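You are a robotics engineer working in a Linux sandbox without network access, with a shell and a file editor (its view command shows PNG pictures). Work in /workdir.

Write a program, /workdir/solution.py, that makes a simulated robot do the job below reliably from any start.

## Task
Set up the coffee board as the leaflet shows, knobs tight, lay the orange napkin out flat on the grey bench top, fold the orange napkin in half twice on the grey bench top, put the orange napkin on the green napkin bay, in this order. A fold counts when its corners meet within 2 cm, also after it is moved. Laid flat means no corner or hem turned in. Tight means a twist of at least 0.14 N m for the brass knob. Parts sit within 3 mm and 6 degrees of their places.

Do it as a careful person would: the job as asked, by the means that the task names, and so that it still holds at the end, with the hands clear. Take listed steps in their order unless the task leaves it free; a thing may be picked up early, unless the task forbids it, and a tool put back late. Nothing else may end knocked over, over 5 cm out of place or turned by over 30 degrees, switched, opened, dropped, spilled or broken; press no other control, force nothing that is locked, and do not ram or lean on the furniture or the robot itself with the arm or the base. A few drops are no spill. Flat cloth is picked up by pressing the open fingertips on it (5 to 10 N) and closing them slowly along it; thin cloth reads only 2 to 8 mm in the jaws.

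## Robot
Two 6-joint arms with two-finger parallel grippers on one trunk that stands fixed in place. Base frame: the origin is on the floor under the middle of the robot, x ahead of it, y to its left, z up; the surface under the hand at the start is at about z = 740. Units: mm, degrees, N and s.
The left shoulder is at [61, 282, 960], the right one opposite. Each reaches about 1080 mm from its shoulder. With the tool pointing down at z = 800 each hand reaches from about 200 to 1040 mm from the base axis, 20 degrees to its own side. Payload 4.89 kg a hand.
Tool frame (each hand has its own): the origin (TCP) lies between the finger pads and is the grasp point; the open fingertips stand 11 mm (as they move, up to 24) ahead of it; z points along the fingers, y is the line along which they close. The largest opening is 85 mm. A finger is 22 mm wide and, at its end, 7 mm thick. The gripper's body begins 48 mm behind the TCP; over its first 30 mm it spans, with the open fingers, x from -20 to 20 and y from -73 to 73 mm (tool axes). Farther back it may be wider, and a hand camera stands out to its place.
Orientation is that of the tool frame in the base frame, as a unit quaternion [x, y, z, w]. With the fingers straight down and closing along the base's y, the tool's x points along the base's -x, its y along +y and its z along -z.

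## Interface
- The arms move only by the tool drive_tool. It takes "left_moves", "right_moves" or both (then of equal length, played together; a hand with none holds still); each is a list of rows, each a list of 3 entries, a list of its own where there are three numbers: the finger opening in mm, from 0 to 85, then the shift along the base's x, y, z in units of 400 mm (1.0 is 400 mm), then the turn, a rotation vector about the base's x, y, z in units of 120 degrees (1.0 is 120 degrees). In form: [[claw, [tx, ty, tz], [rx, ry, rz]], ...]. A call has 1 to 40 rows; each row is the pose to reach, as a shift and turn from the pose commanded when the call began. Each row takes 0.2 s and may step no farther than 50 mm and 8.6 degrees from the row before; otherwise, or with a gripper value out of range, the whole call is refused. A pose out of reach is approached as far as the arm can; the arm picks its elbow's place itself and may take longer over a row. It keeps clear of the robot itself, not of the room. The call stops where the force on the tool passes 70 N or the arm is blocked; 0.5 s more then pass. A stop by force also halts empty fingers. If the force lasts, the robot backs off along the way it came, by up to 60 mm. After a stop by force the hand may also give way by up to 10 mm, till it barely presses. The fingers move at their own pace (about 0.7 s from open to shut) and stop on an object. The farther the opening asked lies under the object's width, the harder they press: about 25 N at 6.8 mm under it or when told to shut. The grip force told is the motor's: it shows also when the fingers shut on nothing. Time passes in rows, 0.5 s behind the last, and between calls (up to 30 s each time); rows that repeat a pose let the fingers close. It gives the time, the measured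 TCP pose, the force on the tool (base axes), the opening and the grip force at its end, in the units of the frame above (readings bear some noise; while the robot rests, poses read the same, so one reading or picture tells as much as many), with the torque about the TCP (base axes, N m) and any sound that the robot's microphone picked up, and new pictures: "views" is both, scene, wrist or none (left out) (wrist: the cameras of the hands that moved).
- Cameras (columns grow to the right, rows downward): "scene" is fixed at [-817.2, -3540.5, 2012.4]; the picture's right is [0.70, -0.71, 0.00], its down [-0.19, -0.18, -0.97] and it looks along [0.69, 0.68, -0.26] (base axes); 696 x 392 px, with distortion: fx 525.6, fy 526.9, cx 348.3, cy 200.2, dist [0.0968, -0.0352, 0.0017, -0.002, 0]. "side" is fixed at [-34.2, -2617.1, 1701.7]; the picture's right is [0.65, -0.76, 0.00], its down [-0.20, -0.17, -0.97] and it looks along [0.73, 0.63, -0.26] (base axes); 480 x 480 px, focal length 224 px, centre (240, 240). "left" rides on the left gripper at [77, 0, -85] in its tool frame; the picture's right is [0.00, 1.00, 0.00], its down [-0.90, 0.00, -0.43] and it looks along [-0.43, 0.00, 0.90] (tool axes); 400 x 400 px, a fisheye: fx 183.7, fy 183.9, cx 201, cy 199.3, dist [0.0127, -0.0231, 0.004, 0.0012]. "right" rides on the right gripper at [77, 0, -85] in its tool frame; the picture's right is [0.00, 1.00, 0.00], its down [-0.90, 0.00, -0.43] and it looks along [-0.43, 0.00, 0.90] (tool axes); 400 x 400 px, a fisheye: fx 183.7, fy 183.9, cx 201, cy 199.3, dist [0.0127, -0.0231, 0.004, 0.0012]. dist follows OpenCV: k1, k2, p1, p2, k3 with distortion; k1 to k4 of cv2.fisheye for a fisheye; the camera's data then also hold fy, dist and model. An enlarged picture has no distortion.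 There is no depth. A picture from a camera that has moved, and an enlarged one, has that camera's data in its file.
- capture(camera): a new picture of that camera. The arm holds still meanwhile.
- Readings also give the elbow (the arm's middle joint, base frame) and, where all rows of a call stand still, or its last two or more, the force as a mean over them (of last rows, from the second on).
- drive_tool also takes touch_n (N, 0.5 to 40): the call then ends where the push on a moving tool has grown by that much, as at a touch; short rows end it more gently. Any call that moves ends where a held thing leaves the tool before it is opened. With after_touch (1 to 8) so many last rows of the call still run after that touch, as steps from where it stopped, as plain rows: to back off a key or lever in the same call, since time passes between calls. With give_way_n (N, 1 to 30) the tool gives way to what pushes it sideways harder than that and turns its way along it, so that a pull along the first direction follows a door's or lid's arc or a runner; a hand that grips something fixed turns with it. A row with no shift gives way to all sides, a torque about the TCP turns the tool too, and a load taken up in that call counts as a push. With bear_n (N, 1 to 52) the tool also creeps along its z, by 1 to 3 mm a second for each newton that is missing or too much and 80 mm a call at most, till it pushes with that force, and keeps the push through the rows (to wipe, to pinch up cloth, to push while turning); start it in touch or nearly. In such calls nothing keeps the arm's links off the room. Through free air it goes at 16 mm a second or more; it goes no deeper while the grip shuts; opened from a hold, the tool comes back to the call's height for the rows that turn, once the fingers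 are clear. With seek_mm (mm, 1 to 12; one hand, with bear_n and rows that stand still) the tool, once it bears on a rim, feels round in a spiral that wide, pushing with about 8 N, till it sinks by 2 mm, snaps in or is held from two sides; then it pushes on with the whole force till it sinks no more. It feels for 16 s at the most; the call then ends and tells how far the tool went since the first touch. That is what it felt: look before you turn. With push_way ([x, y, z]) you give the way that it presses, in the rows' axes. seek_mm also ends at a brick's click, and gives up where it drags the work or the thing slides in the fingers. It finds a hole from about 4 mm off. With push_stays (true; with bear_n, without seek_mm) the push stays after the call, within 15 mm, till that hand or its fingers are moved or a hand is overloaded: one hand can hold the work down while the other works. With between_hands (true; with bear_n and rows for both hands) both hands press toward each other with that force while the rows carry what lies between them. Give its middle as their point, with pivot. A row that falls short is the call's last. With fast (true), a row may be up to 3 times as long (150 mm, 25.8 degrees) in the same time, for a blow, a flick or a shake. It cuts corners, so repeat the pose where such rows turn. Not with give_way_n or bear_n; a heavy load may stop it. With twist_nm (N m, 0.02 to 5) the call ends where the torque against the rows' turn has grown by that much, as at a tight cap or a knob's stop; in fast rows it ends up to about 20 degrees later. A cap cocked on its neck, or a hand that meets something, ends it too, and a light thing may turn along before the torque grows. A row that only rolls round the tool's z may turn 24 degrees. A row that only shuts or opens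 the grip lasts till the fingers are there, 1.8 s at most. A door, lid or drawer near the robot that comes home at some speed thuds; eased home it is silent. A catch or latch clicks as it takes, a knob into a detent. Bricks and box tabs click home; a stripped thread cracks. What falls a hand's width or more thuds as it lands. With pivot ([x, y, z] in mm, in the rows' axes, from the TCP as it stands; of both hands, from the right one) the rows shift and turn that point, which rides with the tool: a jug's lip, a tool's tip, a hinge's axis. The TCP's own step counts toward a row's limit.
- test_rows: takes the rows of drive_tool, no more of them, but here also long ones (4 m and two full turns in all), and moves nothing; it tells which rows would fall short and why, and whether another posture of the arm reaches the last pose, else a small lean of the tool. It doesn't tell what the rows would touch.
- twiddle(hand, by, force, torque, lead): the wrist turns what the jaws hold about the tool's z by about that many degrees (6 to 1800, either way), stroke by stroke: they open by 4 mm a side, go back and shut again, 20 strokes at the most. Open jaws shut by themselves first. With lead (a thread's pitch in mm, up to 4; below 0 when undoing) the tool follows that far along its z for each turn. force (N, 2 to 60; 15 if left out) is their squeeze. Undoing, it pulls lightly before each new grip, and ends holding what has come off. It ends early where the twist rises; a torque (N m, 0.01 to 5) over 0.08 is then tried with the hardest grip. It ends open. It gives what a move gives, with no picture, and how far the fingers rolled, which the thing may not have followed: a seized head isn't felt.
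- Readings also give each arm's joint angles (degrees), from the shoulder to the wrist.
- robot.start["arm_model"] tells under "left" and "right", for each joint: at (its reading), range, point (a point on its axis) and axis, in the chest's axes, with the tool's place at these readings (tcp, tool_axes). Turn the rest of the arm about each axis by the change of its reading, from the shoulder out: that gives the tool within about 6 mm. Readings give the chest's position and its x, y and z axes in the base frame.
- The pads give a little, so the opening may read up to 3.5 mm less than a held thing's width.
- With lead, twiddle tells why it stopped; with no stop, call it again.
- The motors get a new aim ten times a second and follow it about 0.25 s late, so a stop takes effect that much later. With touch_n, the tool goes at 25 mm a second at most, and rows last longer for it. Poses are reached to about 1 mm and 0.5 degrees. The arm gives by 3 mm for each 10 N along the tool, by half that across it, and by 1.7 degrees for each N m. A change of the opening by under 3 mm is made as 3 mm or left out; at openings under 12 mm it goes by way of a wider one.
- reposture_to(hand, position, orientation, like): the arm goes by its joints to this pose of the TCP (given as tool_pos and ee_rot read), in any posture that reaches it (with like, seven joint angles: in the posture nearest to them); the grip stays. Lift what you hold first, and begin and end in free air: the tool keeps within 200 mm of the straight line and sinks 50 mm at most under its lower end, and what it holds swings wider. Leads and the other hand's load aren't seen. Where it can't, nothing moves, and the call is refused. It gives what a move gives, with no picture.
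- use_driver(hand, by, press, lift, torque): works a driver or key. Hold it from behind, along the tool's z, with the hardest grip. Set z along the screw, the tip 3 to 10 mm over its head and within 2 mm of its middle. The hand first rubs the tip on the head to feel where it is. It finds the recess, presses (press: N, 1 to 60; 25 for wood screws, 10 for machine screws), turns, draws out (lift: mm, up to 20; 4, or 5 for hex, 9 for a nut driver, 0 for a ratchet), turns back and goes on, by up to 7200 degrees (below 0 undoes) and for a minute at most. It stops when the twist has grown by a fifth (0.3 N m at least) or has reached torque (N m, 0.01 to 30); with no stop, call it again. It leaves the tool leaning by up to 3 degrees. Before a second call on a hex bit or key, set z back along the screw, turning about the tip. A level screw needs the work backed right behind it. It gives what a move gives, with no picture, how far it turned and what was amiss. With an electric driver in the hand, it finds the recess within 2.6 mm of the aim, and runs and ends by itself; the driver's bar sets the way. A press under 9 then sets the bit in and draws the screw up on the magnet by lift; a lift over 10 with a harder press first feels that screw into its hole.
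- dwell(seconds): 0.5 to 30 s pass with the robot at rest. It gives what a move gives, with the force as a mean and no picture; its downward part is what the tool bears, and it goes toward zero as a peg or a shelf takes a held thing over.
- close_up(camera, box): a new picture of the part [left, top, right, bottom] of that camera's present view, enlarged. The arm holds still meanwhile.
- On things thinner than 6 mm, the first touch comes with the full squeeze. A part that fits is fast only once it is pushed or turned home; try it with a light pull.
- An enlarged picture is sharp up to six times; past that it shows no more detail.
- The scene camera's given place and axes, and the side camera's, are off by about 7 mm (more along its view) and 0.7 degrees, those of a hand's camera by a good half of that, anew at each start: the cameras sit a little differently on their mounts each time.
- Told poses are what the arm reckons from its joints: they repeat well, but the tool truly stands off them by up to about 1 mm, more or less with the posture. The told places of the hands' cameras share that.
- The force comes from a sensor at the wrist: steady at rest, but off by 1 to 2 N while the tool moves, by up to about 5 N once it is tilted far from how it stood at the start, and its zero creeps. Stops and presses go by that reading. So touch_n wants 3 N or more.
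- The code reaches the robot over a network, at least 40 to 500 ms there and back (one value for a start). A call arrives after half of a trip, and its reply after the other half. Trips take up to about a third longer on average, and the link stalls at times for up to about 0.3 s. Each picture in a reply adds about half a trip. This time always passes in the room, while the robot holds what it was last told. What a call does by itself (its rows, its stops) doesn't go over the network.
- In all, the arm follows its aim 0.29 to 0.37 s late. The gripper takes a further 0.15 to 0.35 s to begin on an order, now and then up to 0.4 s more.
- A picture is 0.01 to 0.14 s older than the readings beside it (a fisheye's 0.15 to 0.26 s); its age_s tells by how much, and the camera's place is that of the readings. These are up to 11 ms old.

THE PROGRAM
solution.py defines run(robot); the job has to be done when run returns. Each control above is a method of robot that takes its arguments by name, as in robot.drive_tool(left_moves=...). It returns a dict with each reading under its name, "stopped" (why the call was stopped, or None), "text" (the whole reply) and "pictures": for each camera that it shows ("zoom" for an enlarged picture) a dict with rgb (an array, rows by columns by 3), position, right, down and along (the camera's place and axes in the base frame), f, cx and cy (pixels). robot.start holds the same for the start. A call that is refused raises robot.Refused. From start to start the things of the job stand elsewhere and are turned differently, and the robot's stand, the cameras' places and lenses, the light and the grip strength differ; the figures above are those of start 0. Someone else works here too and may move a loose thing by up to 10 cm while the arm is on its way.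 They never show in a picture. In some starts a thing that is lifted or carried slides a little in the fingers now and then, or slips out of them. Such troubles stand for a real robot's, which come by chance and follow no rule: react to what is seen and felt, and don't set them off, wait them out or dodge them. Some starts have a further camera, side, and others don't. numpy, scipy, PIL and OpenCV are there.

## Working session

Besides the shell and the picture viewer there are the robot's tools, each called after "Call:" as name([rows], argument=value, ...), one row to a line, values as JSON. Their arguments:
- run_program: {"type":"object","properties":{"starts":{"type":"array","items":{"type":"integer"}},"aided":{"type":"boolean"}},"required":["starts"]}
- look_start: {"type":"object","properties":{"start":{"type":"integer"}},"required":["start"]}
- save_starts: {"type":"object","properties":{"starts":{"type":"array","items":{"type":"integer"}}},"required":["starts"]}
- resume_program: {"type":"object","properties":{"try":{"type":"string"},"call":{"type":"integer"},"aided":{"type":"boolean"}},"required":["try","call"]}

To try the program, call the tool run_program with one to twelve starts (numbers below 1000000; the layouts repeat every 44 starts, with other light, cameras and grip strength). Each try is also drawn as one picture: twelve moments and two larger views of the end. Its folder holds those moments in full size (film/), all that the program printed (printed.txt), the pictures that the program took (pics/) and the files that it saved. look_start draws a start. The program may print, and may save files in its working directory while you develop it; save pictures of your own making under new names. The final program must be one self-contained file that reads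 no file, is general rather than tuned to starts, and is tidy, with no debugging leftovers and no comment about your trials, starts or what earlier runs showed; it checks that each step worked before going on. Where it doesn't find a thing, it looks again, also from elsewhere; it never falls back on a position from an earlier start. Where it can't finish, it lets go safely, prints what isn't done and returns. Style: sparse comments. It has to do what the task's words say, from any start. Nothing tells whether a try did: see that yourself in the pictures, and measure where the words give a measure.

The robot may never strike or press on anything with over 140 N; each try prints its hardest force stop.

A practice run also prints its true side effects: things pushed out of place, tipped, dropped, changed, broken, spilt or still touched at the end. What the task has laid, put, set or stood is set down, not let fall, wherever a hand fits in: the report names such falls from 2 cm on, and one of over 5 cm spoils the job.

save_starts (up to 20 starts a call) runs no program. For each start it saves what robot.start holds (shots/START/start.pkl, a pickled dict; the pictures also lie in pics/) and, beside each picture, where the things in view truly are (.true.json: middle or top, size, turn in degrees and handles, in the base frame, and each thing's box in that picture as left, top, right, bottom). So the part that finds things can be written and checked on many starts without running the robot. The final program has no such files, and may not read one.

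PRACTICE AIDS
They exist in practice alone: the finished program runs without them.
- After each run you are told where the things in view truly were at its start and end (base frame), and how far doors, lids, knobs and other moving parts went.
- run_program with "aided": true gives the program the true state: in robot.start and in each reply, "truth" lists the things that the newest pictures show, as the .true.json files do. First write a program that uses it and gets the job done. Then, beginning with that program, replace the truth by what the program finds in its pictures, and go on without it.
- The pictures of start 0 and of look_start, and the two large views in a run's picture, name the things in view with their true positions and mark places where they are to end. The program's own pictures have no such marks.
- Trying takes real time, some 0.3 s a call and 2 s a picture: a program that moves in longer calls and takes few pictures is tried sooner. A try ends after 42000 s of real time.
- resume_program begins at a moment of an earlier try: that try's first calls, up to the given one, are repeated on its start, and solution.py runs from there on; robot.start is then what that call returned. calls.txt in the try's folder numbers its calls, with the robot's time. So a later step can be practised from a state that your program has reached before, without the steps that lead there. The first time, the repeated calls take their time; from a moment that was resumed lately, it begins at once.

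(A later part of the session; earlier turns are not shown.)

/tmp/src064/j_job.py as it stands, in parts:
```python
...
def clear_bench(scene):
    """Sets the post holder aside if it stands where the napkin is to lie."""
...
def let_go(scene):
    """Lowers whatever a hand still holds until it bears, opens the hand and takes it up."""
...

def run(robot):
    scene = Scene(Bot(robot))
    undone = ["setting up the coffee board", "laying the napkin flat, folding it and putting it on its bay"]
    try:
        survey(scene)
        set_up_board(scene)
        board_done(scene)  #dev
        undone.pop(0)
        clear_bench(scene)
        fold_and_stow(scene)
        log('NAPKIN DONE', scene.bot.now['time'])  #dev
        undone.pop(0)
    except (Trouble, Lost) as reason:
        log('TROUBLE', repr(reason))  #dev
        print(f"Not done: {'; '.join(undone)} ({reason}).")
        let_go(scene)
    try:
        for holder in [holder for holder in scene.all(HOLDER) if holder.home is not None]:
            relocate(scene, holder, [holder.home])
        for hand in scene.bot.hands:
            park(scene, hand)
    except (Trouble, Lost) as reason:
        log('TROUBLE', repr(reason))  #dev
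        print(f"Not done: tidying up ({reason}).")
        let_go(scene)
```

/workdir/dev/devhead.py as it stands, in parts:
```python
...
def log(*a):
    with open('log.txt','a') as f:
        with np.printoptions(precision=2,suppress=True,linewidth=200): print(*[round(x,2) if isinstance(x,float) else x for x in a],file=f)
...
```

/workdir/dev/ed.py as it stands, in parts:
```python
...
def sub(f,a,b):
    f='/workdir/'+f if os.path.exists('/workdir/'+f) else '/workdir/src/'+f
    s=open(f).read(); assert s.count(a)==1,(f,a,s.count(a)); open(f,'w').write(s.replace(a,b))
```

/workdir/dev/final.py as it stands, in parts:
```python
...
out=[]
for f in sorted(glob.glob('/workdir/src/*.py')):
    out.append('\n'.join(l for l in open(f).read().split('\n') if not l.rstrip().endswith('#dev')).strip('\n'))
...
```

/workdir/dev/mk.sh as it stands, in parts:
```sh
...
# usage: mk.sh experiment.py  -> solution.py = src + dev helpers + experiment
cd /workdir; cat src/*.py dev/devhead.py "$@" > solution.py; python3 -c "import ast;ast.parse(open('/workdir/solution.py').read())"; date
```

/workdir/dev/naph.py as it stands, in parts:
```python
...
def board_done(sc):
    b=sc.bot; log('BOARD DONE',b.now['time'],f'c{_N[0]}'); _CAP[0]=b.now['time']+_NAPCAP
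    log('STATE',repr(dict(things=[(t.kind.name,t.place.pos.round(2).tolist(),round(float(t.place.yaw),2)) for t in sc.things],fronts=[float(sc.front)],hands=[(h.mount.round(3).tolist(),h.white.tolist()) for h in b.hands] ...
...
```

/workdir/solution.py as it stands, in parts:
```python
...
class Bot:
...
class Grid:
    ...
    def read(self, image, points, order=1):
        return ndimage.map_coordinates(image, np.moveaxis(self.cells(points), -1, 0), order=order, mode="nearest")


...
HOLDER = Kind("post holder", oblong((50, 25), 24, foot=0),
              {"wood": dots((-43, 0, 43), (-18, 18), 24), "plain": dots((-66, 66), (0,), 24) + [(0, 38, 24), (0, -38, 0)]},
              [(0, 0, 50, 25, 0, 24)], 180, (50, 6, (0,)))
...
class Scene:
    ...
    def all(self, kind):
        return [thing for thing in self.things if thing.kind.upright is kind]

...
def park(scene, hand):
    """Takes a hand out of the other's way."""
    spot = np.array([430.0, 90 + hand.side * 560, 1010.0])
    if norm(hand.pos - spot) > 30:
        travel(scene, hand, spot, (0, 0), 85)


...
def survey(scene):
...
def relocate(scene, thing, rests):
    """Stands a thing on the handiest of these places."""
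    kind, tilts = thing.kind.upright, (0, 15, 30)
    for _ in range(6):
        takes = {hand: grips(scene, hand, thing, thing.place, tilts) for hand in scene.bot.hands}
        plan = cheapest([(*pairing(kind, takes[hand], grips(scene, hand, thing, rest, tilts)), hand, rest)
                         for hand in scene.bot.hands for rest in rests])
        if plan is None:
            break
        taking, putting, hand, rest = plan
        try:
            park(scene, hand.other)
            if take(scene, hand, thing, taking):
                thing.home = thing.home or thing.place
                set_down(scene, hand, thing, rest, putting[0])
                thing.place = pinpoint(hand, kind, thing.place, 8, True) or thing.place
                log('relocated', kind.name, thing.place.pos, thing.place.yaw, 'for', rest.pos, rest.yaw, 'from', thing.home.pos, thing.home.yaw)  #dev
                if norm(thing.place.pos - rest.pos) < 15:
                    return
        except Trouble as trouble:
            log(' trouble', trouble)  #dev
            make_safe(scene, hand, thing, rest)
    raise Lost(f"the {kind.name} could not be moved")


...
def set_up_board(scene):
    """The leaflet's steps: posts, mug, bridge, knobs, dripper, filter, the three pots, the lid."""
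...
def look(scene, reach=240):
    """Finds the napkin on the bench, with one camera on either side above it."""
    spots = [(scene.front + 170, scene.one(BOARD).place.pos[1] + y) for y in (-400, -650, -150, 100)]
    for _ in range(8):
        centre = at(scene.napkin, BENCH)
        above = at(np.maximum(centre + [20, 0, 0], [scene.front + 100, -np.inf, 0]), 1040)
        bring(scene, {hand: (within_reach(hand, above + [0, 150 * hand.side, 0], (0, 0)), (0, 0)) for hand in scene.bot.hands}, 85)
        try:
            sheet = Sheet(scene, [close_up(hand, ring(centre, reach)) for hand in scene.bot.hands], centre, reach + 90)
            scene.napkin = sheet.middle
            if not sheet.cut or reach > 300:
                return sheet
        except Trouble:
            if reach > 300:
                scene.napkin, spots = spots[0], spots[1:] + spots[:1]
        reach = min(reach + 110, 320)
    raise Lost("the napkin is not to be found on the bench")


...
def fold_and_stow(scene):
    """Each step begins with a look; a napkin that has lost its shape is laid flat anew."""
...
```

```bash
cd /workdir && sed -n 196,260p runs/065_start107/log.txt | cut -c1-260; echo; sed -n 30,62p runs/065_start112/log.txt | cut -c1-260; ls runs/065_start112 | head -50
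```

```text
route dripper left [0. 0.] [1.16 0.  ]  [741.76 145.99 856.5 ] 0
   check dripper [510.38 144.94 740.  ] 0.0 0.95 0.58
 seen dripper [510.38 144.94 740.  ] moved [ 0.04 -0.1   0.  ] [err [-1.6, -1.1, 0.0] yaw 13.0 truetilt 0]
 gripped dripper 70.7 [-0.08 -0.24  0.08] [-0.5 -0.2  1. ] 17.0
DROP dripper [-1.97 -0.35  0.  ] 384 1033.3
 trouble probe 65.6 [739.9 145.6 963.6] [{'name': 'coffee dripper', 'centre': [739.0, 144.0, 896.0], 'size': [73.0, 73.0, 62.0], 'yaw': -31.0, 'tilt': 22, 'foot_top_z': [848.0, 944.0]}]
   check dripper [740.85 140.63 856.5 ] -88.8 0.22 0.78
   check dripper [735.47 147.36 856.5 ] -88.8 0.26 0.66
   check dripper [736.57 140.75 856.5 ] -88.8 0.2 0.79
route dripper left [1.16 0.  ] [1.16 0.  ]  [741.76 145.99 856.5 ] 0
   check dripper [742.37 145.78 856.5 ] -88.8 0.23 0.4
refind dripper
   stray [555. 322. 772.]
   stray [612. -41. 775.]
   stray [651. -47. 775.]
   stray [579. -65. 776.]
   stray [714. 319. 786.]
   stray [591. 277. 786.]
   stray [795. 121. 776.]
   poses [729. 139. 892.] [(0.94, 12, 54), (0.29, 96, 3), (0.26, 57, -128)] flipped 0.16 colour 1.0
   poses [726. 136. 894.] [(0.36, 2, -133), (0.22, 84, 0), (0.25, 57, -128)] flipped 0.17 colour 0.99
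   poses [555. 322. 772.] [(0.28, 7, 149), (0.52, 77, -180), (0.26, 56, -15)] flipped 0.16 colour 0.67
   poses [612. -41. 775.] [(0.23, 4, -45), (0.29, 89, -87), (0.38, 71, -54)] flipped 0.28 colour 1.0
   poses [651. -47. 775.] [(0.15, 16, -3), (0.28, 76, -172), (0.47, 61, -82)] flipped 0.19 colour 0.33
   poses [579. -65. 776.] [(0.24, 8, 106), (0.27, 79, -121), (0.39, 67, -55)] flipped 0.27 colour 1.0
   poses [714. 319. 786.] [(0.15, 4, 95), (0.37, 88, -179), (0.2, 59, -87)] flipped 0.41 colour 0.28
   poses [591. 277. 786.] [(0.29, 6, 152), (0.5, 77, -180), (0.27, 66, -106)] flipped 0.22 colour 0.67
   poses [795. 121. 776.] [(0.21, 2, -35), (0.33, 76, 18), (0.38, 68, 10)] flipped 0.29 colour 0.97
   check dripper [816.86 339.94 740.  ] 0.0 0.25 0.75
   stray [561. 322. 772.]
   stray [546. 343. 772.]
   stray [579. -38. 776.]
   stray [624. -23. 779.]
   stray [558. 229. 776.]
   poses [561. 322. 772.] [(0.16, 4, -59), (0.26, 78, 71), (0.27, 50, -79)] flipped 0.2 colour 0.44
   poses [546. 343. 772.] [(0.19, 7, 165), (0.25, 80, 70), (0.18, 55, -16)] flipped 0.13 colour 0.99
   poses [579. -38. 776.] [(0.26, 14, 94), (0.25, 85, 0), (0.23, 59, 156)] flipped 0.12 colour 0.99
   poses [624. -23. 779.] [(0.17, 1, 64), (0.23, 83, -6), (0.27, 59, -49)] flipped 0.09 colour 0.99
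   poses [558. 229. 776.] [(0.49, 2, 124), (0.44, 86, 1), (0.22, 55, -119)] flipped 0.19 colour 0.17
   stray [826. 169. 772.]
   stray [829. 199. 772.]
   stray [829. 229. 779.]
   stray [820. 256. 786.]
   stray [775. 268. 786.]
   poses [826. 169. 772.] [(0.25, 14, 60), (0.41, 85, 179), (0.27, 44, 173)] flipped 0.27 colour 1.0
   poses [829. 199. 772.] [(0.26, 1, -156), (0.39, 84, 180), (0.24, 56, -62)] flipped 0.25 colour 1.0
   poses [829. 229. 779.] [(0.27, 2, -173), (0.47, 85, -178), (0.24, 59, 28)] flipped 0.29 colour 1.0
   poses [820. 256. 786.] [(0.22, 17, -133), (0.52, 86, -178), (0.3, 64, -83)] flipped 0.3 colour 1.0
   poses [775. 268. 786.] [(0.23, 10, 77), (0.59, 84, -179), (0.27, 60, 63)] flipped 0.29 colour 0.62
   poses [813. 308. 774.] [(0.22, 10, 9), (0.26, 82, -179), (0.35, 62, -179)] flipped 0.22 colour 0.65
   check dripper [489.61 324.51 740.  ] 0.0 0.16 0.75
   stray [450. -88. 775.]
   stray [ 459. -112.  772.]
   stray [ 525. -205.  776.]
   stray [609.  44. 789.]
   stray [621.  -7. 789.]
   stray [639.  26. 789.]
   stray [576. -82. 776.]
   stray [ 540. -109.  776.]
   poses [450. -88. 775.] [(0.25, 3, -90), (0.22, 80, 60), (0.26, 60, 168)] flipped 0.07 colour 0.83
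   poses [ 459. -112.  772.] [(0.24, 3, -142), (0.22, 88, -114), (0.27, 56, 45)] flipped 0.2 colour 0.97
   poses [ 525. -205.  776.] [(0.15, 2, -56), (0.25, 82, -148), (0.21, 114, 108)] flipped 0.09 colour 0.72
   poses [609.  44. 789.] [(0.16, 4, -58), (0.24, 79, 117), (0.24, 58, -44)] flipped 0.08 colour 1.0
   poses [621.  -7. 789.] [(0.23, 2, -83), (0.25, 85, 8), (0.4, 68, 91)] flipped 0.18 colour 1.0
   poses [639.  26. 789.] [(0.22, 8, -121), (0.18, 79, -146), (0.38, 68, 91)] flipped 0.19 colour 1.0

 trouble probe 6.0 [797.5 230.3 902.1] [{'name': 'stand post', 'centre': [733.0, 212.0, 768.0], 'size': [14.0, 14.0, 130.0], 'yaw': 0.0, 'tilt': 96, 'foot_top_z': [754.0, 782.0]}, {'name': 'stand post', 'centre': [831.0, -243.0, 811.0], 'size': [14.0, 14.0, 13
   check post [797.9  230.92 748.  ] -89.6 0.29 0.0
   check post [797.38 232.7  748.  ] -90.8 0.36 0.0
   check post [797.71 230.29 748.  ] -90.6 0.24 0.0
route post left [-0.32  0.  ] [-0.32  0.  ]  [797.44 231.47 748.  ] 0
   check post [788.85 233.68 748.  ] -61.6 0.34 0.4
refind post
   check post holder [ 832.61 -215.97  740.  ] 89.7 0.82 0.87
   check post [ 829.19 -190.48  746.  ] 89.3 0.18 0.0
   check post [ 819.44 -142.52  740.  ] -9.7 0.13 0.61
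   check post [872.16 -27.33 740.  ] -19.6 0.21 0.83
   stray [853. 314. 747.]
   stray [871. 359. 747.]
   stray [850. 293. 764.]
   stray [868. 338. 764.]
   stray [664. 410. 819.]
   stray [709. 449. 761.]
   stray [862. 272. 751.]
   stray [853. 248. 751.]
   poses [853. 314. 747.] [(0.29, 1, 82), (0.51, 88, 8), (0.4, 78, -171)] flipped 0.35 colour 1.0
   poses [871. 359. 747.] [(0.44, 10, -24), (0.59, 92, -90), (0.51, 74, -94)] flipped 0.52 colour 0.49
   poses [846. 310. 747.] [(0.38, 7, -102), (0.6, 91, -90), (0.44, 88, 90)] flipped 0.37 colour 0.61
   poses [850. 293. 764.] [(0.65, 5, 122), (0.4, 95, -173), (0.53, 100, 18)] flipped 0.31 colour 0.77
   poses [791. 229. 817.] [(0.34, 5, 40), (0.41, 90, 90), (0.36, 111, -162)] flipped 0.34 colour 1.0
   poses [868. 338. 764.] [(0.3, 8, -10), (0.43, 99, -173), (0.53, 81, 92)] flipped 0.47 colour 0.75
   poses [664. 410. 819.] [(0.38, 1, 139), (0.73, 92, 179), (0.72, 77, -173)] flipped 0.69 colour 0.5
   poses [726. 457. 744.] [(0.2, 7, 15), (0.56, 88, -180), (0.44, 81, -175)] flipped 0.54 colour 0.5
   poses [709. 449. 761.] [(0.38, 7, 7), (0.63, 89, 89), (0.73, 86, -178)] flipped 0.7 colour 0.5
   poses [725. 447. 762.] [(0.12, 4, 21), (0.6, 91, 179), (0.44, 87, -178)] flipped 0.56 colour 0.5
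   poses [862. 272. 751.] [(0.32, 3, 106), (0.77, 90, 89), (0.72, 88, -92)] flipped 0.61 colour 0.8
   poses [884. 204. 746.] [(0.21, 1, -144), (0.57, 89, 89), (0.59, 89, -92)] flipped 0.55 colour 0.84
 found post [882.21 219.92 753.16] 89 -92 [([733.0, 212.0, 768.0], 96), ([831.0, -243.0, 811.0], 0)]
RESULT EXC Lost('neither hand can get at the post')
calls.txt
film
film.png
log.txt
pics
printed.txt
solution.py
trace.txt
v001_scan.pkl
v002_board.pkl
v003_scan.pkl
v004_leaflet.pkl
v005_cal.pkl
v006_cal.pkl
v007_cal.pkl
v008_cal.pkl
v009_cal.pkl
v010_cal.pkl
v011_scan.pkl
v012_bridge.pkl
v013_filter.pkl
v014_mug.pkl
v015_glass.pkl
v016_dripper.pkl
v017_lid.pkl
v018_milk_pot.pkl
v019_sugar_pot.pkl
v020_sugar_pot.pkl
v021_scan.pkl
v022_cal.pkl
v023_cal.pkl
v024_cal.pkl
v025_cal.pkl
v026_cal.pkl
v027_scan.pkl
v028_post_holder.pkl
v029_knob.pkl
v030_knob.pkl
v031_post.pkl
v032_post.pkl
v033_post.pkl
v034_post.pkl
v035_scan.pkl
v036_post.pkl
v037_post.pkl
v038_post.pkl
v039_post.pkl
v040_post.pkl
v041_post.pkl
v042_post_holder.pkl
```

```bash
cd /workdir && cp -r src /tmp/src065 && python3 - <<'E'
import re,glob
for f in glob.glob('src/*.py'):
    s=open(f).read()
    s=s.replace("except Trouble as trouble:","except Trouble:").replace("log(' trouble', trouble","log(' trouble', why()")
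    open(f,'w').write(s)
exec(open('dev/ed.py').read())
sub('dev/devhead.py',"_N=[0]\n","_N=[0]\ndef why():\n    import sys; return sys.exc_info()[1]\n")
sub('j_job.py','''def run(robot):
    scene = Scene(Bot(robot))
    undone = ["setting up the coffee board", "laying the napkin flat, folding it and putting it on its bay"]
    try:
        survey(scene)
        set_up_board(scene)
        board_done(scene)  #dev
        undone.pop(0)
        clear_bench(scene)
        fold_and_stow(scene)
        log('NAPKIN DONE', scene.bot.now['time'])  #dev
        undone.pop(0)
    except (Trouble, Lost) as reason:
        log('TROUBLE', repr(reason))  #dev
        print(f"Not done: {'; '.join(undone)} ({reason}).")
        let_go(scene)
    try:
        for holder in [holder for holder in scene.all(HOLDER) if holder.home is not None]:
            relocate(scene, holder, [holder.home])
        for hand in scene.bot.hands:
            park(scene, hand)
    except (Trouble, Lost) as reason:
        log('TROUBLE', repr(reason))  #dev
        print(f"Not done: tidying up ({reason}).")
        let_go(scene)''','''def tidy_up(scene):
    for holder in [holder for holder in scene.all(HOLDER) if holder.home is not None]:
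        relocate(scene, holder, [holder.home])
    for hand in scene.bot.hands:
        park(scene, hand)


def attempt(scene, job, *steps):
    """Does the steps of one part of the job; if it cannot, it says so."""
    try:
        for step in steps:
            step(scene)
            log('DONE', step.__name__, scene.bot.now['time'])  #dev
            step is set_up_board and board_done(scene)  #dev
    except (Trouble, Lost, ValueError, IndexError, cv2.error) as reason:
        log('TROUBLE', repr(reason), '' if isinstance(reason, (Trouble, Lost)) else traceback.format_exc()[-900:])  #dev
        print(f"Not done: {job} ({reason}).")
        return False
    return True


def run(robot):
    scene = Scene(Bot(robot))
    napkin = "laying the napkin flat, folding it twice and putting it on its bay"
    if not (attempt(scene, f"setting up the coffee board, {napkin}", survey, set_up_board)
            and attempt(scene, napkin, clear_bench, fold_and_stow)):
        attempt(scene, "letting go", let_go)
    if not attempt(scene, "tidying up", tidy_up):
        attempt(scene, "letting go", let_go)''')
E
sed -i 's/def attempt(scene/def carry_out(scene/; s/attempt(scene, /carry_out(scene, /g' src/j_job.py; grep -n "NAPKIN DONE" -r dev/*.py dev/*.sh | head; python3 dev/final.py; grep -n "Capped" dev/naph.py | head -3; awk 'length>135' solution.py | wc -l
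```

```text
dev/n1.py:5:        fold_and_stow(sc); log('NAPKIN DONE',b.now['time'])
undefined set()
unused {None, '__init__', '_', '__mul__'}
2397 lines; longest 151
40:class Capped(Exception): pass
44:    if bot.now['time']>_CAP[0]: log('CAPPED'); raise Capped()
7
```

Call:
run_program(starts=[113,114,115,116,117,118,119,120,121,122,123,124])

```text
start 113: the program ran to its end; ended at 1797 s after 799 calls; force stops 0; side effects: none; picture: runs/066_start113/film.png
truly, at the start (base frame, mm): coffee board middle [705.0, 390.0, 753.0], turned -90.0 degrees; stand bridge middle [731.0, -316.0, 745.0], turned -54.0 degrees; coffee dripper middle [495.0, 183.0, 771.0], turned -141.0 degrees; stand post middle [693.0, -42.0, 811.0], turned -116.0 degrees; stand post middle [669.0, -93.0, 811.0], turned -116.0 degrees; mesh filter middle [537.0, 492.0, 762.0], turned -106.0 degrees; enamel mug middle [643.0, 686.0, 770.0], turned 140.0 degrees; sugar pot middle [551.0, 736.0, 760.0], turned -76.0 degrees; milk pot middle [471.0, 51.0, 767.0], turned 143.0 degrees; small water glass middle [727.0, 105.0, 771.0], turned -21.0 degrees; sugar pot lid middle [507.0, 621.0, 752.0], turned -59.0 degrees; brass knob middle [980.0, -10.0, 748.0], turned -103.0 degrees; brass knob middle [598.0, -136.0, 748.0], turned -95.0 degrees; orange napkin middle [597.0, 5.0, 754.0], its own corners [[694.0, 94.0, 741.0], [690.0, 33.0, 746.0], [506.0, -65.0, 741.0], [510.0, 68.0, 741.0]], 38% lying open; grey bench top top [780.0, 200.0, 740.0], turned -90.0 degrees; green napkin bay top [705.0, 488.0, 748.0], turned -90.0 degrees
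truly, at the end (base frame, mm): coffee board middle [705.0, 389.0, 753.0], turned -90.0 degrees; stand bridge middle [753.0, 296.0, 863.0], turned 90.0 degrees; coffee dripper middle [754.0, 296.0, 887.0], turned -141.0 degrees; stand post middle [753.0, 354.0, 813.0], turned 178.0 degrees; stand post middle [753.0, 239.0, 813.0], turned -93.0 degrees; mesh filter middle [753.0, 295.0, 898.0], turned -75.0 degrees; enamel mug middle [742.0, 296.0, 778.0], turned -90.0 degrees; sugar pot middle [648.0, 357.0, 768.0], turned -122.0 degrees; milk pot middle [646.0, 293.0, 775.0], turned -147.0 degrees; small water glass middle [646.0, 231.0, 779.0], turned 135.0 degrees; sugar pot lid middle [648.0, 357.0, 793.0], turned -135.0 degrees; brass knob middle [753.0, 354.0, 876.0], turned -126.0 degrees; brass knob middle [753.0, 239.0, 876.0], turned -117.0 degrees; orange napkin middle [716.0, 483.0, 751.0], its own corners [[654.0, 552.0, 752.0], [662.0, 534.0, 759.0], [655.0, 550.0, 749.0], [653.0, 550.0, 750.0]], 26% lying open; grey bench top top [780.0, 200.0, 740.0], turned -90.0 degrees; green napkin bay top [705.0, 487.0, 748.0], turned -90.0 degrees

start 114: the program ran to its end; ended at 2315 s after 844 calls; force stops 0; side effects: none; picture: runs/066_start114/film.png
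truly, at the start (base frame, mm): coffee board middle [717.0, 333.0, 753.0], turned -92.0 degrees; stand bridge middle [765.0, 10.0, 745.0], turned -109.0 degrees; coffee dripper middle [542.0, 231.0, 771.0], turned 178.0 degrees; stand post middle [724.0, -137.0, 811.0], turned -91.0 degrees; stand post middle [724.0, -193.0, 811.0], turned -91.0 degrees; mesh filter middle [513.0, 358.0, 762.0], turned 104.0 degrees; enamel mug middle [487.0, 481.0, 770.0], turned -77.0 degrees; sugar pot middle [643.0, 611.0, 760.0], turned 114.0 degrees; milk pot middle [461.0, 62.0, 767.0], turned 94.0 degrees; small water glass middle [563.0, 100.0, 771.0], turned 107.0 degrees; sugar pot lid middle [465.0, 640.0, 752.0], turned 93.0 degrees; brass knob middle [567.0, -188.0, 748.0], turned -153.0 degrees; brass knob middle [943.0, -181.0, 748.0], turned 61.0 degrees; orange napkin middle [556.0, -26.0, 755.0], its own corners [[641.0, 70.0, 742.0], [638.0, -5.0, 741.0], [458.0, -118.0, 775.0], [521.0, -45.0, 754.0]], 30% lying open; grey bench top top [780.0, 150.0, 740.0], turned -90.0 degrees; green napkin bay top [721.0, 431.0, 748.0], turned -92.0 degrees
truly, at the end (base frame, mm): coffee board middle [717.0, 334.0, 753.0], turned -92.0 degrees; stand bridge middle [762.0, 239.0, 863.0], turned -92.0 degrees; coffee dripper middle [762.0, 240.0, 887.0], turned -155.0 degrees; stand post middle [763.0, 297.0, 813.0], turned 176.0 degrees; stand post middle [759.0, 182.0, 813.0], turned -95.0 degrees; mesh filter middle [762.0, 240.0, 898.0], turned 28.0 degrees; enamel mug middle [751.0, 240.0, 778.0], turned -93.0 degrees; sugar pot middle [658.0, 305.0, 768.0], turned 67.0 degrees; milk pot middle [655.0, 240.0, 775.0], turned 167.0 degrees; small water glass middle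 [652.0, 178.0, 779.0], turned -136.0 degrees; sugar pot lid middle [658.0, 305.0, 793.0], turned 16.0 degrees; brass knob middle [759.0, 182.0, 876.0], turned -137.0 degrees; brass knob middle [763.0, 297.0, 876.0], turned 29.0 degrees; orange napkin middle [726.0, 431.0, 753.0], its own corners [[675.0, 503.0, 753.0], [674.0, 504.0, 754.0], [665.0, 501.0, 755.0], [668.0, 495.0, 760.0]], 25% lying open; grey bench top top [780.0, 150.0, 740.0], turned -90.0 degrees; green napkin bay top [721.0, 432.0, 748.0], turned -92.0 degrees

start 115: the program ran to its end; ended at 312 s after 160 calls; force stops 0; side effects: none; picture: runs/066_start115/film.png
truly, at the start (base frame, mm): coffee board middle [700.0, 322.0, 753.0], turned -92.0 degrees; stand bridge middle [735.0, 36.0, 745.0], turned -91.0 degrees; coffee dripper middle [530.0, 275.0, 771.0], turned 85.0 degrees; stand post middle [794.0, -129.0, 811.0], turned -107.0 degrees; stand post middle [778.0, -182.0, 811.0], turned -107.0 degrees; mesh filter middle [538.0, 372.0, 762.0], turned -94.0 degrees; enamel mug middle [522.0, 479.0, 770.0], turned -172.0 degrees; sugar pot middle [583.0, 611.0, 760.0], turned -131.0 degrees; milk pot middle [487.0, 122.0, 767.0], turned -98.0 degrees; small water glass middle [555.0, 145.0, 771.0], turned -90.0 degrees; sugar pot lid middle [437.0, 485.0, 752.0], turned 47.0 degrees; brass knob middle [717.0, -78.0, 748.0], turned 11.0 degrees; brass knob middle [614.0, -142.0, 748.0], turned 95.0 degrees; orange napkin middle [572.0, -43.0, 754.0], its own corners [[661.0, 52.0, 741.0], [661.0, -3.0, 746.0], [495.0, -97.0, 741.0], [487.0, -12.0, 741.0]], 35% lying open; grey bench top top [780.0, 150.0, 740.0], turned -90.0 degrees; green napkin bay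 top [704.0, 420.0, 748.0], turned -92.0 degrees
truly, at the end (base frame, mm): coffee board middle [700.0, 321.0, 753.0], turned -92.0 degrees; stand bridge middle [811.0, 257.0, 757.0], turned -90.0 degrees; coffee dripper middle [530.0, 275.0, 771.0], turned 85.0 degrees; stand post middle [747.0, 285.0, 813.0], turned 178.0 degrees; stand post middle [743.0, 170.0, 813.0], turned -92.0 degrees; mesh filter middle [538.0, 372.0, 762.0], turned -94.0 degrees; enamel mug middle [734.0, 228.0, 778.0], turned -92.0 degrees; sugar pot middle [583.0, 611.0, 760.0], turned -131.0 degrees; milk pot middle [487.0, 122.0, 767.0], turned -98.0 degrees; small water glass middle [555.0, 145.0, 771.0], turned -90.0 degrees; sugar pot lid middle [437.0, 485.0, 752.0], turned 47.0 degrees; brass knob middle [717.0, -78.0, 748.0], turned 11.0 degrees; brass knob middle [614.0, -142.0, 748.0], turned 95.0 degrees; orange napkin middle [572.0, -43.0, 754.0], its own corners [[661.0, 52.0, 741.0], [661.0, -3.0, 746.0], [495.0, -97.0, 741.0], [487.0, -12.0, 741.0]], 35% lying open; grey bench top top [780.0, 150.0, 740.0], turned -90.0 degrees; green napkin bay top [704.0, 419.0, 748.0], turned -92.0 degrees
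Not done: setting up the coffee board, laying the napkin flat, folding it twice and putting it on its bay (neither hand can get at the bridge).

start 116: the program ran to its end; ended at 1568 s after 595 calls; force stops 0; side effects: none; picture: runs/066_start116/film.png
truly, at the start (base frame, mm): coffee board middle [717.0, 329.0, 753.0], turned -89.0 degrees; stand bridge middle [742.0, 47.0, 745.0], turned -90.0 degrees; coffee dripper middle [500.0, 269.0, 771.0], turned -85.0 degrees; stand post middle [701.0, -101.0, 811.0], turned -85.0 degrees; stand post middle [706.0, -157.0, 811.0], turned -85.0 degrees; mesh filter middle [508.0, 368.0, 762.0], turned -87.0 degrees; enamel mug middle [507.0, 490.0, 770.0], turned -89.0 degrees; sugar pot middle [598.0, 584.0, 760.0], turned 23.0 degrees; milk pot middle [552.0, 145.0, 767.0], turned -64.0 degrees; small water glass middle [463.0, 63.0, 771.0], turned -132.0 degrees; sugar pot lid middle [509.0, 654.0, 752.0], turned 160.0 degrees; brass knob middle [873.0, -166.0, 748.0], turned -151.0 degrees; brass knob middle [756.0, -276.0, 748.0], turned -86.0 degrees; orange napkin middle [570.0, -62.0, 758.0], its own corners [[668.0, 21.0, 741.0], [655.0, -30.0, 742.0], [460.0, -106.0, 741.0], [473.0, -28.0, 741.0]], 28% lying open; grey bench top top [780.0, 150.0, 740.0], turned -90.0 degrees; green napkin bay top [716.0, 427.0, 748.0], turned -89.0 degrees
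truly, at the end (base frame, mm): coffee board middle [717.0, 329.0, 753.0], turned -89.0 degrees; stand bridge middle [767.0, 236.0, 863.0], turned 91.0 degrees; coffee dripper middle [767.0, 236.0, 887.0], turned -144.0 degrees; stand post middle [766.0, 295.0, 813.0], turned -1.0 degrees; stand post middle [767.0, 180.0, 813.0], turned -92.0 degrees; mesh filter middle [766.0, 237.0, 898.0], turned -176.0 degrees; enamel mug middle [756.0, 237.0, 778.0], turned -89.0 degrees; sugar pot middle [660.0, 295.0, 768.0], turned 25.0 degrees; milk pot middle [660.0, 232.0, 775.0], turned -19.0 degrees; small water glass middle [661.0, 171.0, 779.0], turned -42.0 degrees; sugar pot lid middle [660.0, 295.0, 793.0], turned 86.0 degrees; brass knob middle [766.0, 294.0, 876.0], turned -58.0 degrees; brass knob middle [767.0, 180.0, 876.0], turned -75.0 degrees; orange napkin middle [721.0, 428.0, 751.0], its own corners [[660.0, 496.0, 753.0], [668.0, 498.0, 749.0], [659.0, 492.0, 756.0], [661.0, 495.0, 754.0]], 26% lying open; grey bench top top [780.0, 150.0, 740.0], turned -90.0 degrees; green napkin bay top [716.0, 427.0, 748.0], turned -89.0 degrees

start 117: the program ran to its end; ended at 1576 s after 599 calls; force stops 0; side effects: none; picture: runs/066_start117/film.png
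truly, at the start (base frame, mm): coffee board middle [702.0, 349.0, 753.0], turned -89.0 degrees; stand bridge middle [741.0, -9.0, 745.0], turned -87.0 degrees; coffee dripper middle [535.0, 274.0, 771.0], turned -93.0 degrees; stand post middle [865.0, -134.0, 811.0], turned -120.0 degrees; stand post middle [837.0, -183.0, 811.0], turned -120.0 degrees; mesh filter middle [539.0, 372.0, 762.0], turned -83.0 degrees; enamel mug middle [465.0, 476.0, 770.0], turned -17.0 degrees; sugar pot middle [655.0, 628.0, 760.0], turned -67.0 degrees; milk pot middle [510.0, 138.0, 767.0], turned -172.0 degrees; small water glass middle [589.0, 104.0, 771.0], turned 97.0 degrees; sugar pot lid middle [576.0, 647.0, 752.0], turned 43.0 degrees; brass knob middle [669.0, -205.0, 748.0], turned 49.0 degrees; brass knob middle [952.0, 13.0, 748.0], turned 174.0 degrees; orange napkin middle [576.0, -95.0, 757.0], its own corners [[661.0, 1.0, 741.0], [658.0, -54.0, 741.0], [486.0, -174.0, 741.0], [561.0, -94.0, 763.0]], 30% lying open; grey bench top top [780.0, 150.0, 740.0], turned -90.0 degrees; green napkin bay top [701.0, 447.0, 748.0], turned -89.0 degrees
truly, at the end (base frame, mm): coffee board middle [701.0, 351.0, 753.0], turned -89.0 degrees; stand bridge middle [750.0, 259.0, 863.0], turned -89.0 degrees; coffee dripper middle [750.0, 259.0, 887.0], turned -167.0 degrees; stand post middle [750.0, 316.0, 813.0], turned -91.0 degrees; stand post middle [751.0, 201.0, 813.0], turned -91.0 degrees; mesh filter middle [751.0, 258.0, 898.0], turned -22.0 degrees; enamel mug middle [740.0, 259.0, 778.0], turned -90.0 degrees; sugar pot middle [643.0, 319.0, 768.0], turned -96.0 degrees; milk pot middle [643.0, 254.0, 775.0], turned -112.0 degrees; small water glass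 middle [644.0, 192.0, 779.0], turned 172.0 degrees; sugar pot lid middle [643.0, 319.0, 793.0], turned -18.0 degrees; brass knob middle [750.0, 316.0, 876.0], turned 57.0 degrees; brass knob middle [751.0, 202.0, 876.0], turned 86.0 degrees; orange napkin middle [694.0, 453.0, 751.0], its own corners [[638.0, 516.0, 756.0], [638.0, 517.0, 751.0], [632.0, 517.0, 750.0], [632.0, 521.0, 749.0]], 26% lying open; grey bench top top [780.0, 150.0, 740.0], turned -90.0 degrees; green napkin bay top [700.0, 449.0, 748.0], turned -89.0 degrees

start 118: the program ran to its end; ended at 1282 s after 490 calls; force stops 0; side effects: none; picture: runs/066_start118/film.png
truly, at the start (base frame, mm): coffee board middle [692.0, 470.0, 753.0], turned -87.0 degrees; stand bridge middle [747.0, 130.0, 745.0], turned 111.0 degrees; coffee dripper middle [475.0, 383.0, 771.0], turned -90.0 degrees; stand post middle [875.0, -25.0, 811.0], turned -108.0 degrees; stand post middle [858.0, -78.0, 811.0], turned -108.0 degrees; mesh filter middle [503.0, 486.0, 762.0], turned -86.0 degrees; enamel mug middle [507.0, 576.0, 770.0], turned -89.0 degrees; sugar pot middle [556.0, 749.0, 760.0], turned -111.0 degrees; milk pot middle [581.0, 216.0, 767.0], turned 28.0 degrees; small water glass middle [474.0, 105.0, 771.0], turned -116.0 degrees; sugar pot lid middle [643.0, 743.0, 752.0], turned -33.0 degrees; brass knob middle [778.0, -36.0, 748.0], turned 96.0 degrees; brass knob middle [717.0, -68.0, 748.0], turned -49.0 degrees; orange napkin middle [590.0, 62.0, 754.0], its own corners [[681.0, 166.0, 743.0], [679.0, 96.0, 741.0], [477.0, 5.0, 750.0], [578.0, 81.0, 783.0]], 31% lying open; grey bench top top [780.0, 250.0, 740.0], turned -90.0 degrees; green napkin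 bay top [687.0, 567.0, 748.0], turned -87.0 degrees
truly, at the end (base frame, mm): coffee board middle [692.0, 470.0, 753.0], turned -87.0 degrees; stand bridge middle [745.0, 380.0, 863.0], turned 93.0 degrees; coffee dripper middle [745.0, 380.0, 887.0], turned -132.0 degrees; stand post middle [741.0, 438.0, 813.0], turned -89.0 degrees; stand post middle [748.0, 323.0, 813.0], turned -89.0 degrees; mesh filter middle [745.0, 380.0, 898.0], turned -128.0 degrees; enamel mug middle [734.0, 380.0, 778.0], turned -87.0 degrees; sugar pot middle [635.0, 434.0, 768.0], turned -152.0 degrees; milk pot middle [638.0, 371.0, 775.0], turned 137.0 degrees; small water glass middle [642.0, 309.0, 779.0], turned -38.0 degrees; sugar pot lid middle [635.0, 434.0, 793.0], turned -104.0 degrees; brass knob middle [748.0, 322.0, 876.0], turned 41.0 degrees; brass knob middle [741.0, 438.0, 876.0], turned -104.0 degrees; orange napkin middle [688.0, 568.0, 751.0], its own corners [[628.0, 632.0, 752.0], [627.0, 635.0, 751.0], [630.0, 634.0, 751.0], [629.0, 633.0, 752.0]], 26% lying open; grey bench top top [780.0, 250.0, 740.0], turned -90.0 degrees; green napkin bay top [686.0, 568.0, 748.0], turned -87.0 degrees

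start 119: the program ran to its end; ended at 2161 s after 1015 calls; force stops 1, the hardest at 92 N; side effects: cof napkin on the floor; picture: runs/066_start119/film.png
truly, at the start (base frame, mm): coffee board middle [695.0, 392.0, 753.0], turned -92.0 degrees; stand bridge middle [764.0, 85.0, 745.0], turned -80.0 degrees; coffee dripper middle [500.0, 316.0, 771.0], turned -9.0 degrees; stand post middle [881.0, 72.0, 811.0], turned -75.0 degrees; stand post middle [896.0, 18.0, 811.0], turned -75.0 degrees; mesh filter middle [520.0, 425.0, 762.0], turned -90.0 degrees; enamel mug middle [486.0, 519.0, 770.0], turned -96.0 degrees; sugar pot middle [451.0, 639.0, 760.0], turned 113.0 degrees; milk pot middle [467.0, 220.0, 767.0], turned -78.0 degrees; small water glass middle [541.0, 123.0, 771.0], turned -169.0 degrees; sugar pot lid middle [575.0, 737.0, 752.0], turned -42.0 degrees; brass knob middle [757.0, -144.0, 748.0], turned -88.0 degrees; brass knob middle [969.0, 18.0, 748.0], turned 94.0 degrees; orange napkin middle [611.0, -23.0, 753.0], its own corners [[698.0, 76.0, 741.0], [699.0, 11.0, 741.0], [503.0, -94.0, 741.0], [579.0, -13.0, 762.0]], 31% lying open; grey bench top top [780.0, 200.0, 740.0], turned -90.0 degrees; green napkin bay top [698.0, 490.0, 748.0], turned -92.0 degrees
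truly, at the end (base frame, mm): coffee board middle [706.0, 211.0, 753.0], turned -84.0 degrees; stand bridge middle [763.0, 124.0, 863.0], turned 96.0 degrees; coffee dripper middle [762.0, 124.0, 887.0], turned -48.0 degrees; stand post middle [757.0, 181.0, 813.0], turned 4.0 degrees; stand post middle [769.0, 66.0, 813.0], turned -87.0 degrees; mesh filter middle [763.0, 123.0, 898.0], turned -129.0 degrees; enamel mug middle [752.0, 123.0, 778.0], turned -85.0 degrees; sugar pot middle [651.0, 174.0, 768.0], turned 73.0 degrees; milk pot middle [657.0, 111.0, 775.0], turned -27.0 degrees; small water glass middle [663.0, 49.0, 779.0], turned -78.0 degrees; sugar pot lid middle [651.0, 175.0, 793.0], turned -110.0 degrees; brass knob middle [757.0, 181.0, 876.0], turned -82.0 degrees; brass knob middle [769.0, 66.0, 876.0], turned 150.0 degrees; orange napkin middle [739.0, 864.0, 12.0], its own corners [[672.0, 781.0, 1.0], [739.0, 796.0, 14.0], [682.0, 849.0, 1.0], [720.0, 961.0, 1.0]], 25% lying open; grey bench top top [780.0, 200.0, 740.0], turned -90.0 degrees; green napkin bay top [697.0, 308.0, 748.0], turned -84.0 degrees
Not done: laying the napkin flat, folding it twice and putting it on its bay (the napkin would not lie flat).

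start 120: the program ran to its end; ended at 1838 s after 644 calls; force stops 0; side effects: none; picture: runs/066_start120/film.png
truly, at the start (base frame, mm): coffee board middle [717.0, 242.0, 753.0], turned -90.0 degrees; stand bridge middle [771.0, -56.0, 745.0], turned -120.0 degrees; coffee dripper middle [543.0, 180.0, 771.0], turned -87.0 degrees; stand post middle [712.0, -216.0, 811.0], turned -61.0 degrees; stand post middle [740.0, -265.0, 811.0], turned -61.0 degrees; mesh filter middle [519.0, 284.0, 762.0], turned -95.0 degrees; enamel mug middle [537.0, 396.0, 770.0], turned -96.0 degrees; sugar pot middle [601.0, 518.0, 760.0], turned 65.0 degrees; milk pot middle [569.0, 75.0, 767.0], turned 124.0 degrees; small water glass middle [457.0, 193.0, 771.0], turned 8.0 degrees; sugar pot lid middle [514.0, 517.0, 752.0], turned -105.0 degrees; brass knob middle [655.0, -375.0, 748.0], turned 48.0 degrees; brass knob middle [907.0, -191.0, 748.0], turned -153.0 degrees; orange napkin middle [545.0, -96.0, 754.0], its own corners [[610.0, 13.0, 741.0], [625.0, -51.0, 741.0], [458.0, -182.0, 774.0], [515.0, -114.0, 751.0]], 30% lying open; grey bench top top [780.0, 50.0, 740.0], turned -90.0 degrees; green napkin bay top [718.0, 340.0, 748.0], turned -90.0 degrees
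truly, at the end (base frame, mm): coffee board middle [717.0, 241.0, 753.0], turned -91.0 degrees; stand bridge middle [765.0, 148.0, 863.0], turned -91.0 degrees; coffee dripper middle [765.0, 149.0, 887.0], turned -43.0 degrees; stand post middle [765.0, 205.0, 813.0], turned -2.0 degrees; stand post middle [764.0, 90.0, 813.0], turned -93.0 degrees; mesh filter middle [765.0, 147.0, 898.0], turned -64.0 degrees; enamel mug middle [754.0, 149.0, 778.0], turned -90.0 degrees; sugar pot middle [659.0, 210.0, 768.0], turned 34.0 degrees; milk pot middle [659.0, 146.0, 775.0], turned 152.0 degrees; small water glass middle [658.0, 83.0, 779.0], turned 68.0 degrees; sugar pot lid middle [659.0, 210.0, 793.0], turned 180.0 degrees; brass knob middle [764.0, 90.0, 876.0], turned -1.0 degrees; brass knob middle [765.0, 205.0, 876.0], turned -170.0 degrees; orange napkin middle [717.0, 333.0, 752.0], its own corners [[656.0, 406.0, 749.0], [661.0, 384.0, 751.0], [670.0, 394.0, 765.0], [657.0, 395.0, 748.0]], 27% lying open; grey bench top top [780.0, 50.0, 740.0], turned -90.0 degrees; green napkin bay top [718.0, 339.0, 748.0], turned -91.0 degrees

start 121: the program ran to its end; ended at 1310 s after 499 calls; force stops 0; side effects: none; picture: runs/066_start121/film.png
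truly, at the start (base frame, mm): coffee board middle [717.0, 220.0, 753.0], turned -92.0 degrees; stand bridge middle [760.0, -75.0, 745.0], turned -104.0 degrees; coffee dripper middle [544.0, 167.0, 771.0], turned -166.0 degrees; stand post middle [882.0, -116.0, 811.0], turned -68.0 degrees; stand post middle [903.0, -168.0, 811.0], turned -68.0 degrees; mesh filter middle [487.0, 283.0, 762.0], turned -79.0 degrees; enamel mug middle [516.0, 402.0, 770.0], turned -154.0 degrees; sugar pot middle [616.0, 470.0, 760.0], turned -46.0 degrees; milk pot middle [456.0, 127.0, 767.0], turned -27.0 degrees; small water glass middle [509.0, 24.0, 771.0], turned 23.0 degrees; sugar pot lid middle [509.0, 597.0, 752.0], turned 20.0 degrees; brass knob middle [870.0, -314.0, 748.0], turned -109.0 degrees; brass knob middle [663.0, -319.0, 748.0], turned 105.0 degrees; orange napkin middle [619.0, -87.0, 757.0], its own corners [[711.0, -1.0, 744.0], [705.0, -42.0, 741.0], [513.0, -157.0, 743.0], [602.0, -47.0, 780.0]], 27% lying open; grey bench top top [780.0, 50.0, 740.0], turned -90.0 degrees; green napkin bay top [720.0, 318.0, 748.0], turned -92.0 degrees
truly, at the end (base frame, mm): coffee board middle [716.0, 218.0, 753.0], turned -92.0 degrees; stand bridge middle [761.0, 124.0, 863.0], turned -92.0 degrees; coffee dripper middle [761.0, 124.0, 887.0], turned -168.0 degrees; stand post middle [763.0, 182.0, 813.0], turned -3.0 degrees; stand post middle [759.0, 67.0, 813.0], turned -95.0 degrees; mesh filter middle [760.0, 125.0, 898.0], turned -6.0 degrees; enamel mug middle [750.0, 125.0, 778.0], turned -92.0 degrees; sugar pot middle [658.0, 189.0, 768.0], turned -33.0 degrees; milk pot middle [654.0, 125.0, 775.0], turned 29.0 degrees; small water glass middle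 [652.0, 62.0, 779.0], turned 111.0 degrees; sugar pot lid middle [658.0, 189.0, 793.0], turned -57.0 degrees; brass knob middle [759.0, 67.0, 876.0], turned -83.0 degrees; brass knob middle [763.0, 182.0, 876.0], turned 118.0 degrees; orange napkin middle [718.0, 317.0, 751.0], its own corners [[664.0, 379.0, 753.0], [651.0, 381.0, 749.0], [672.0, 384.0, 750.0], [669.0, 384.0, 750.0]], 27% lying open; grey bench top top [780.0, 50.0, 740.0], turned -90.0 degrees; green napkin bay top [720.0, 316.0, 748.0], turned -92.0 degrees

start 122: the program ran to its end; ended at 1633 s after 644 calls; force stops 0; side effects: none; picture: runs/066_start122/film.png
truly, at the start (base frame, mm): coffee board middle [690.0, 350.0, 753.0], turned -92.0 degrees; stand bridge middle [756.0, 14.0, 745.0], turned -64.0 degrees; coffee dripper middle [512.0, 205.0, 771.0], turned -98.0 degrees; stand post middle [903.0, -43.0, 811.0], turned -116.0 degrees; stand post middle [878.0, -94.0, 811.0], turned -116.0 degrees; mesh filter middle [501.0, 375.0, 762.0], turned -28.0 degrees; enamel mug middle [710.0, 672.0, 770.0], turned 129.0 degrees; sugar pot middle [487.0, 485.0, 760.0], turned 163.0 degrees; milk pot middle [619.0, 108.0, 767.0], turned -13.0 degrees; small water glass middle [499.0, 104.0, 771.0], turned -134.0 degrees; sugar pot lid middle [542.0, 728.0, 752.0], turned 93.0 degrees; brass knob middle [875.0, -194.0, 748.0], turned 154.0 degrees; brass knob middle [755.0, -241.0, 748.0], turned 88.0 degrees; orange napkin middle [602.0, -32.0, 752.0], its own corners [[685.0, 72.0, 741.0], [678.0, -5.0, 741.0], [496.0, -99.0, 748.0], [587.0, -19.0, 765.0]], 29% lying open; grey bench top top [780.0, 150.0, 740.0], turned -90.0 degrees; green napkin bay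 top [694.0, 448.0, 748.0], turned -92.0 degrees
truly, at the end (base frame, mm): coffee board middle [690.0, 351.0, 753.0], turned -92.0 degrees; stand bridge middle [734.0, 257.0, 863.0], turned 88.0 degrees; coffee dripper middle [733.0, 258.0, 887.0], turned -144.0 degrees; stand post middle [736.0, 314.0, 813.0], turned -94.0 degrees; stand post middle [732.0, 200.0, 813.0], turned -94.0 degrees; mesh filter middle [734.0, 258.0, 898.0], turned 14.0 degrees; enamel mug middle [723.0, 258.0, 778.0], turned -92.0 degrees; sugar pot middle [630.0, 322.0, 768.0], turned 117.0 degrees; milk pot middle [628.0, 257.0, 775.0], turned 105.0 degrees; small water glass middle [625.0, 195.0, 779.0], turned -61.0 degrees; sugar pot lid middle [630.0, 322.0, 793.0], turned 16.0 degrees; brass knob middle [736.0, 314.0, 876.0], turned 100.0 degrees; brass knob middle [732.0, 200.0, 876.0], turned 88.0 degrees; orange napkin middle [695.0, 447.0, 751.0], its own corners [[638.0, 512.0, 758.0], [633.0, 509.0, 750.0], [638.0, 513.0, 751.0], [633.0, 513.0, 749.0]], 26% lying open; grey bench top top [780.0, 150.0, 740.0], turned -90.0 degrees; green napkin bay top [694.0, 449.0, 748.0], turned -92.0 degrees

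start 123: the program ran to its end; ended at 334 s after 177 calls; force stops 0; side effects: none; picture: runs/066_start123/film.png
truly, at the start (base frame, mm): coffee board middle [722.0, 315.0, 753.0], turned -91.0 degrees; stand bridge middle [787.0, 24.0, 745.0], turned -92.0 degrees; coffee dripper middle [511.0, 215.0, 771.0], turned -75.0 degrees; stand post middle [672.0, -160.0, 811.0], turned -91.0 degrees; stand post middle [671.0, -216.0, 811.0], turned -91.0 degrees; mesh filter middle [551.0, 330.0, 762.0], turned -65.0 degrees; enamel mug middle [558.0, 442.0, 770.0], turned -88.0 degrees; sugar pot middle [459.0, 434.0, 760.0], turned -87.0 degrees; milk pot middle [469.0, 95.0, 767.0], turned 89.0 degrees; small water glass middle [565.0, 35.0, 771.0], turned -169.0 degrees; sugar pot lid middle [648.0, 627.0, 752.0], turned 39.0 degrees; brass knob middle [756.0, -176.0, 748.0], turned 166.0 degrees; brass knob middle [750.0, -271.0, 748.0], turned 48.0 degrees; orange napkin middle [556.0, -93.0, 754.0], its own corners [[666.0, -11.0, 741.0], [650.0, -83.0, 741.0], [461.0, -105.0, 755.0], [532.0, -99.0, 768.0]], 30% lying open; grey bench top top [780.0, 100.0, 740.0], turned -90.0 degrees; green napkin bay top [724.0, 413.0, 748.0], turned -91.0 degrees
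truly, at the end (base frame, mm): coffee board middle [723.0, 314.0, 753.0], turned -91.0 degrees; stand bridge middle [787.0, 24.0, 745.0], turned -92.0 degrees; coffee dripper middle [511.0, 215.0, 771.0], turned -75.0 degrees; stand post middle [770.0, 278.0, 813.0], turned 179.0 degrees; stand post middle [767.0, 163.0, 813.0], turned -91.0 degrees; mesh filter middle [551.0, 330.0, 762.0], turned -65.0 degrees; enamel mug middle [758.0, 220.0, 778.0], turned -91.0 degrees; sugar pot middle [459.0, 434.0, 760.0], turned -87.0 degrees; milk pot middle [469.0, 95.0, 767.0], turned 89.0 degrees; small water glass middle [565.0, 35.0, 771.0], turned -169.0 degrees; sugar pot lid middle [648.0, 627.0, 752.0], turned 39.0 degrees; brass knob middle [756.0, -176.0, 748.0], turned 166.0 degrees; brass knob middle [750.0, -271.0, 748.0], turned 48.0 degrees; orange napkin middle [556.0, -93.0, 754.0], its own corners [[666.0, -11.0, 741.0], [650.0, -83.0, 741.0], [461.0, -105.0, 755.0], [532.0, -99.0, 768.0]], 30% lying open; grey bench top top [780.0, 100.0, 740.0], turned -90.0 degrees; green napkin bay top [725.0, 412.0, 748.0], turned -91.0 degrees
Not done: setting up the coffee board, laying the napkin flat, folding it twice and putting it on its bay (neither hand can get at the bridge).

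start 124: the program ran to its end; ended at 2070 s after 837 calls; force stops 0; side effects: none; picture: runs/066_start124/film.png
truly, at the start (base frame, mm): coffee board middle [763.0, 410.0, 753.0], turned -89.0 degrees; stand bridge middle [807.0, 79.0, 745.0], turned 78.0 degrees; coffee dripper middle [521.0, 276.0, 771.0], turned 72.0 degrees; stand post middle [730.0, -39.0, 811.0], turned -88.0 degrees; stand post middle [732.0, -95.0, 811.0], turned -88.0 degrees; mesh filter middle [562.0, 378.0, 762.0], turned -93.0 degrees; enamel mug middle [595.0, 523.0, 770.0], turned -80.0 degrees; sugar pot middle [567.0, 747.0, 760.0], turned -131.0 degrees; milk pot middle [523.0, 107.0, 767.0], turned -158.0 degrees; small water glass middle [621.0, 248.0, 771.0], turned -99.0 degrees; sugar pot lid middle [522.0, 667.0, 752.0], turned -23.0 degrees; brass knob middle [605.0, -137.0, 748.0], turned -154.0 degrees; brass knob middle [723.0, -238.0, 748.0], turned 74.0 degrees; orange napkin middle [640.0, 12.0, 754.0], its own corners [[731.0, 116.0, 743.0], [729.0, 46.0, 741.0], [527.0, -45.0, 750.0], [628.0, 31.0, 783.0]], 31% lying open; grey bench top top [830.0, 200.0, 740.0], turned -90.0 degrees; green napkin bay top [762.0, 508.0, 748.0], turned -89.0 degrees
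truly, at the end (base frame, mm): coffee board middle [763.0, 411.0, 753.0], turned -89.0 degrees; stand bridge middle [812.0, 320.0, 863.0], turned -89.0 degrees; coffee dripper middle [812.0, 320.0, 887.0], turned 43.0 degrees; stand post middle [811.0, 377.0, 813.0], turned 0.0 degrees; stand post middle [813.0, 262.0, 813.0], turned -92.0 degrees; mesh filter middle [812.0, 320.0, 898.0], turned -149.0 degrees; enamel mug middle [801.0, 320.0, 778.0], turned -90.0 degrees; sugar pot middle [706.0, 379.0, 768.0], turned 154.0 degrees; milk pot middle [706.0, 315.0, 775.0], turned -83.0 degrees; small water glass middle [707.0, 252.0, 779.0], turned -53.0 degrees; sugar pot lid middle [706.0, 379.0, 793.0], turned -97.0 degrees; brass knob middle [813.0, 262.0, 876.0], turned 137.0 degrees; brass knob middle [811.0, 377.0, 876.0], turned 67.0 degrees; orange napkin middle [761.0, 508.0, 751.0], its own corners [[702.0, 572.0, 755.0], [699.0, 574.0, 749.0], [704.0, 574.0, 760.0], [704.0, 576.0, 756.0]], 26% lying open; grey bench top top [830.0, 200.0, 740.0], turned -90.0 degrees; green napkin bay top [761.0, 509.0, 748.0], turned -89.0 degrees
```

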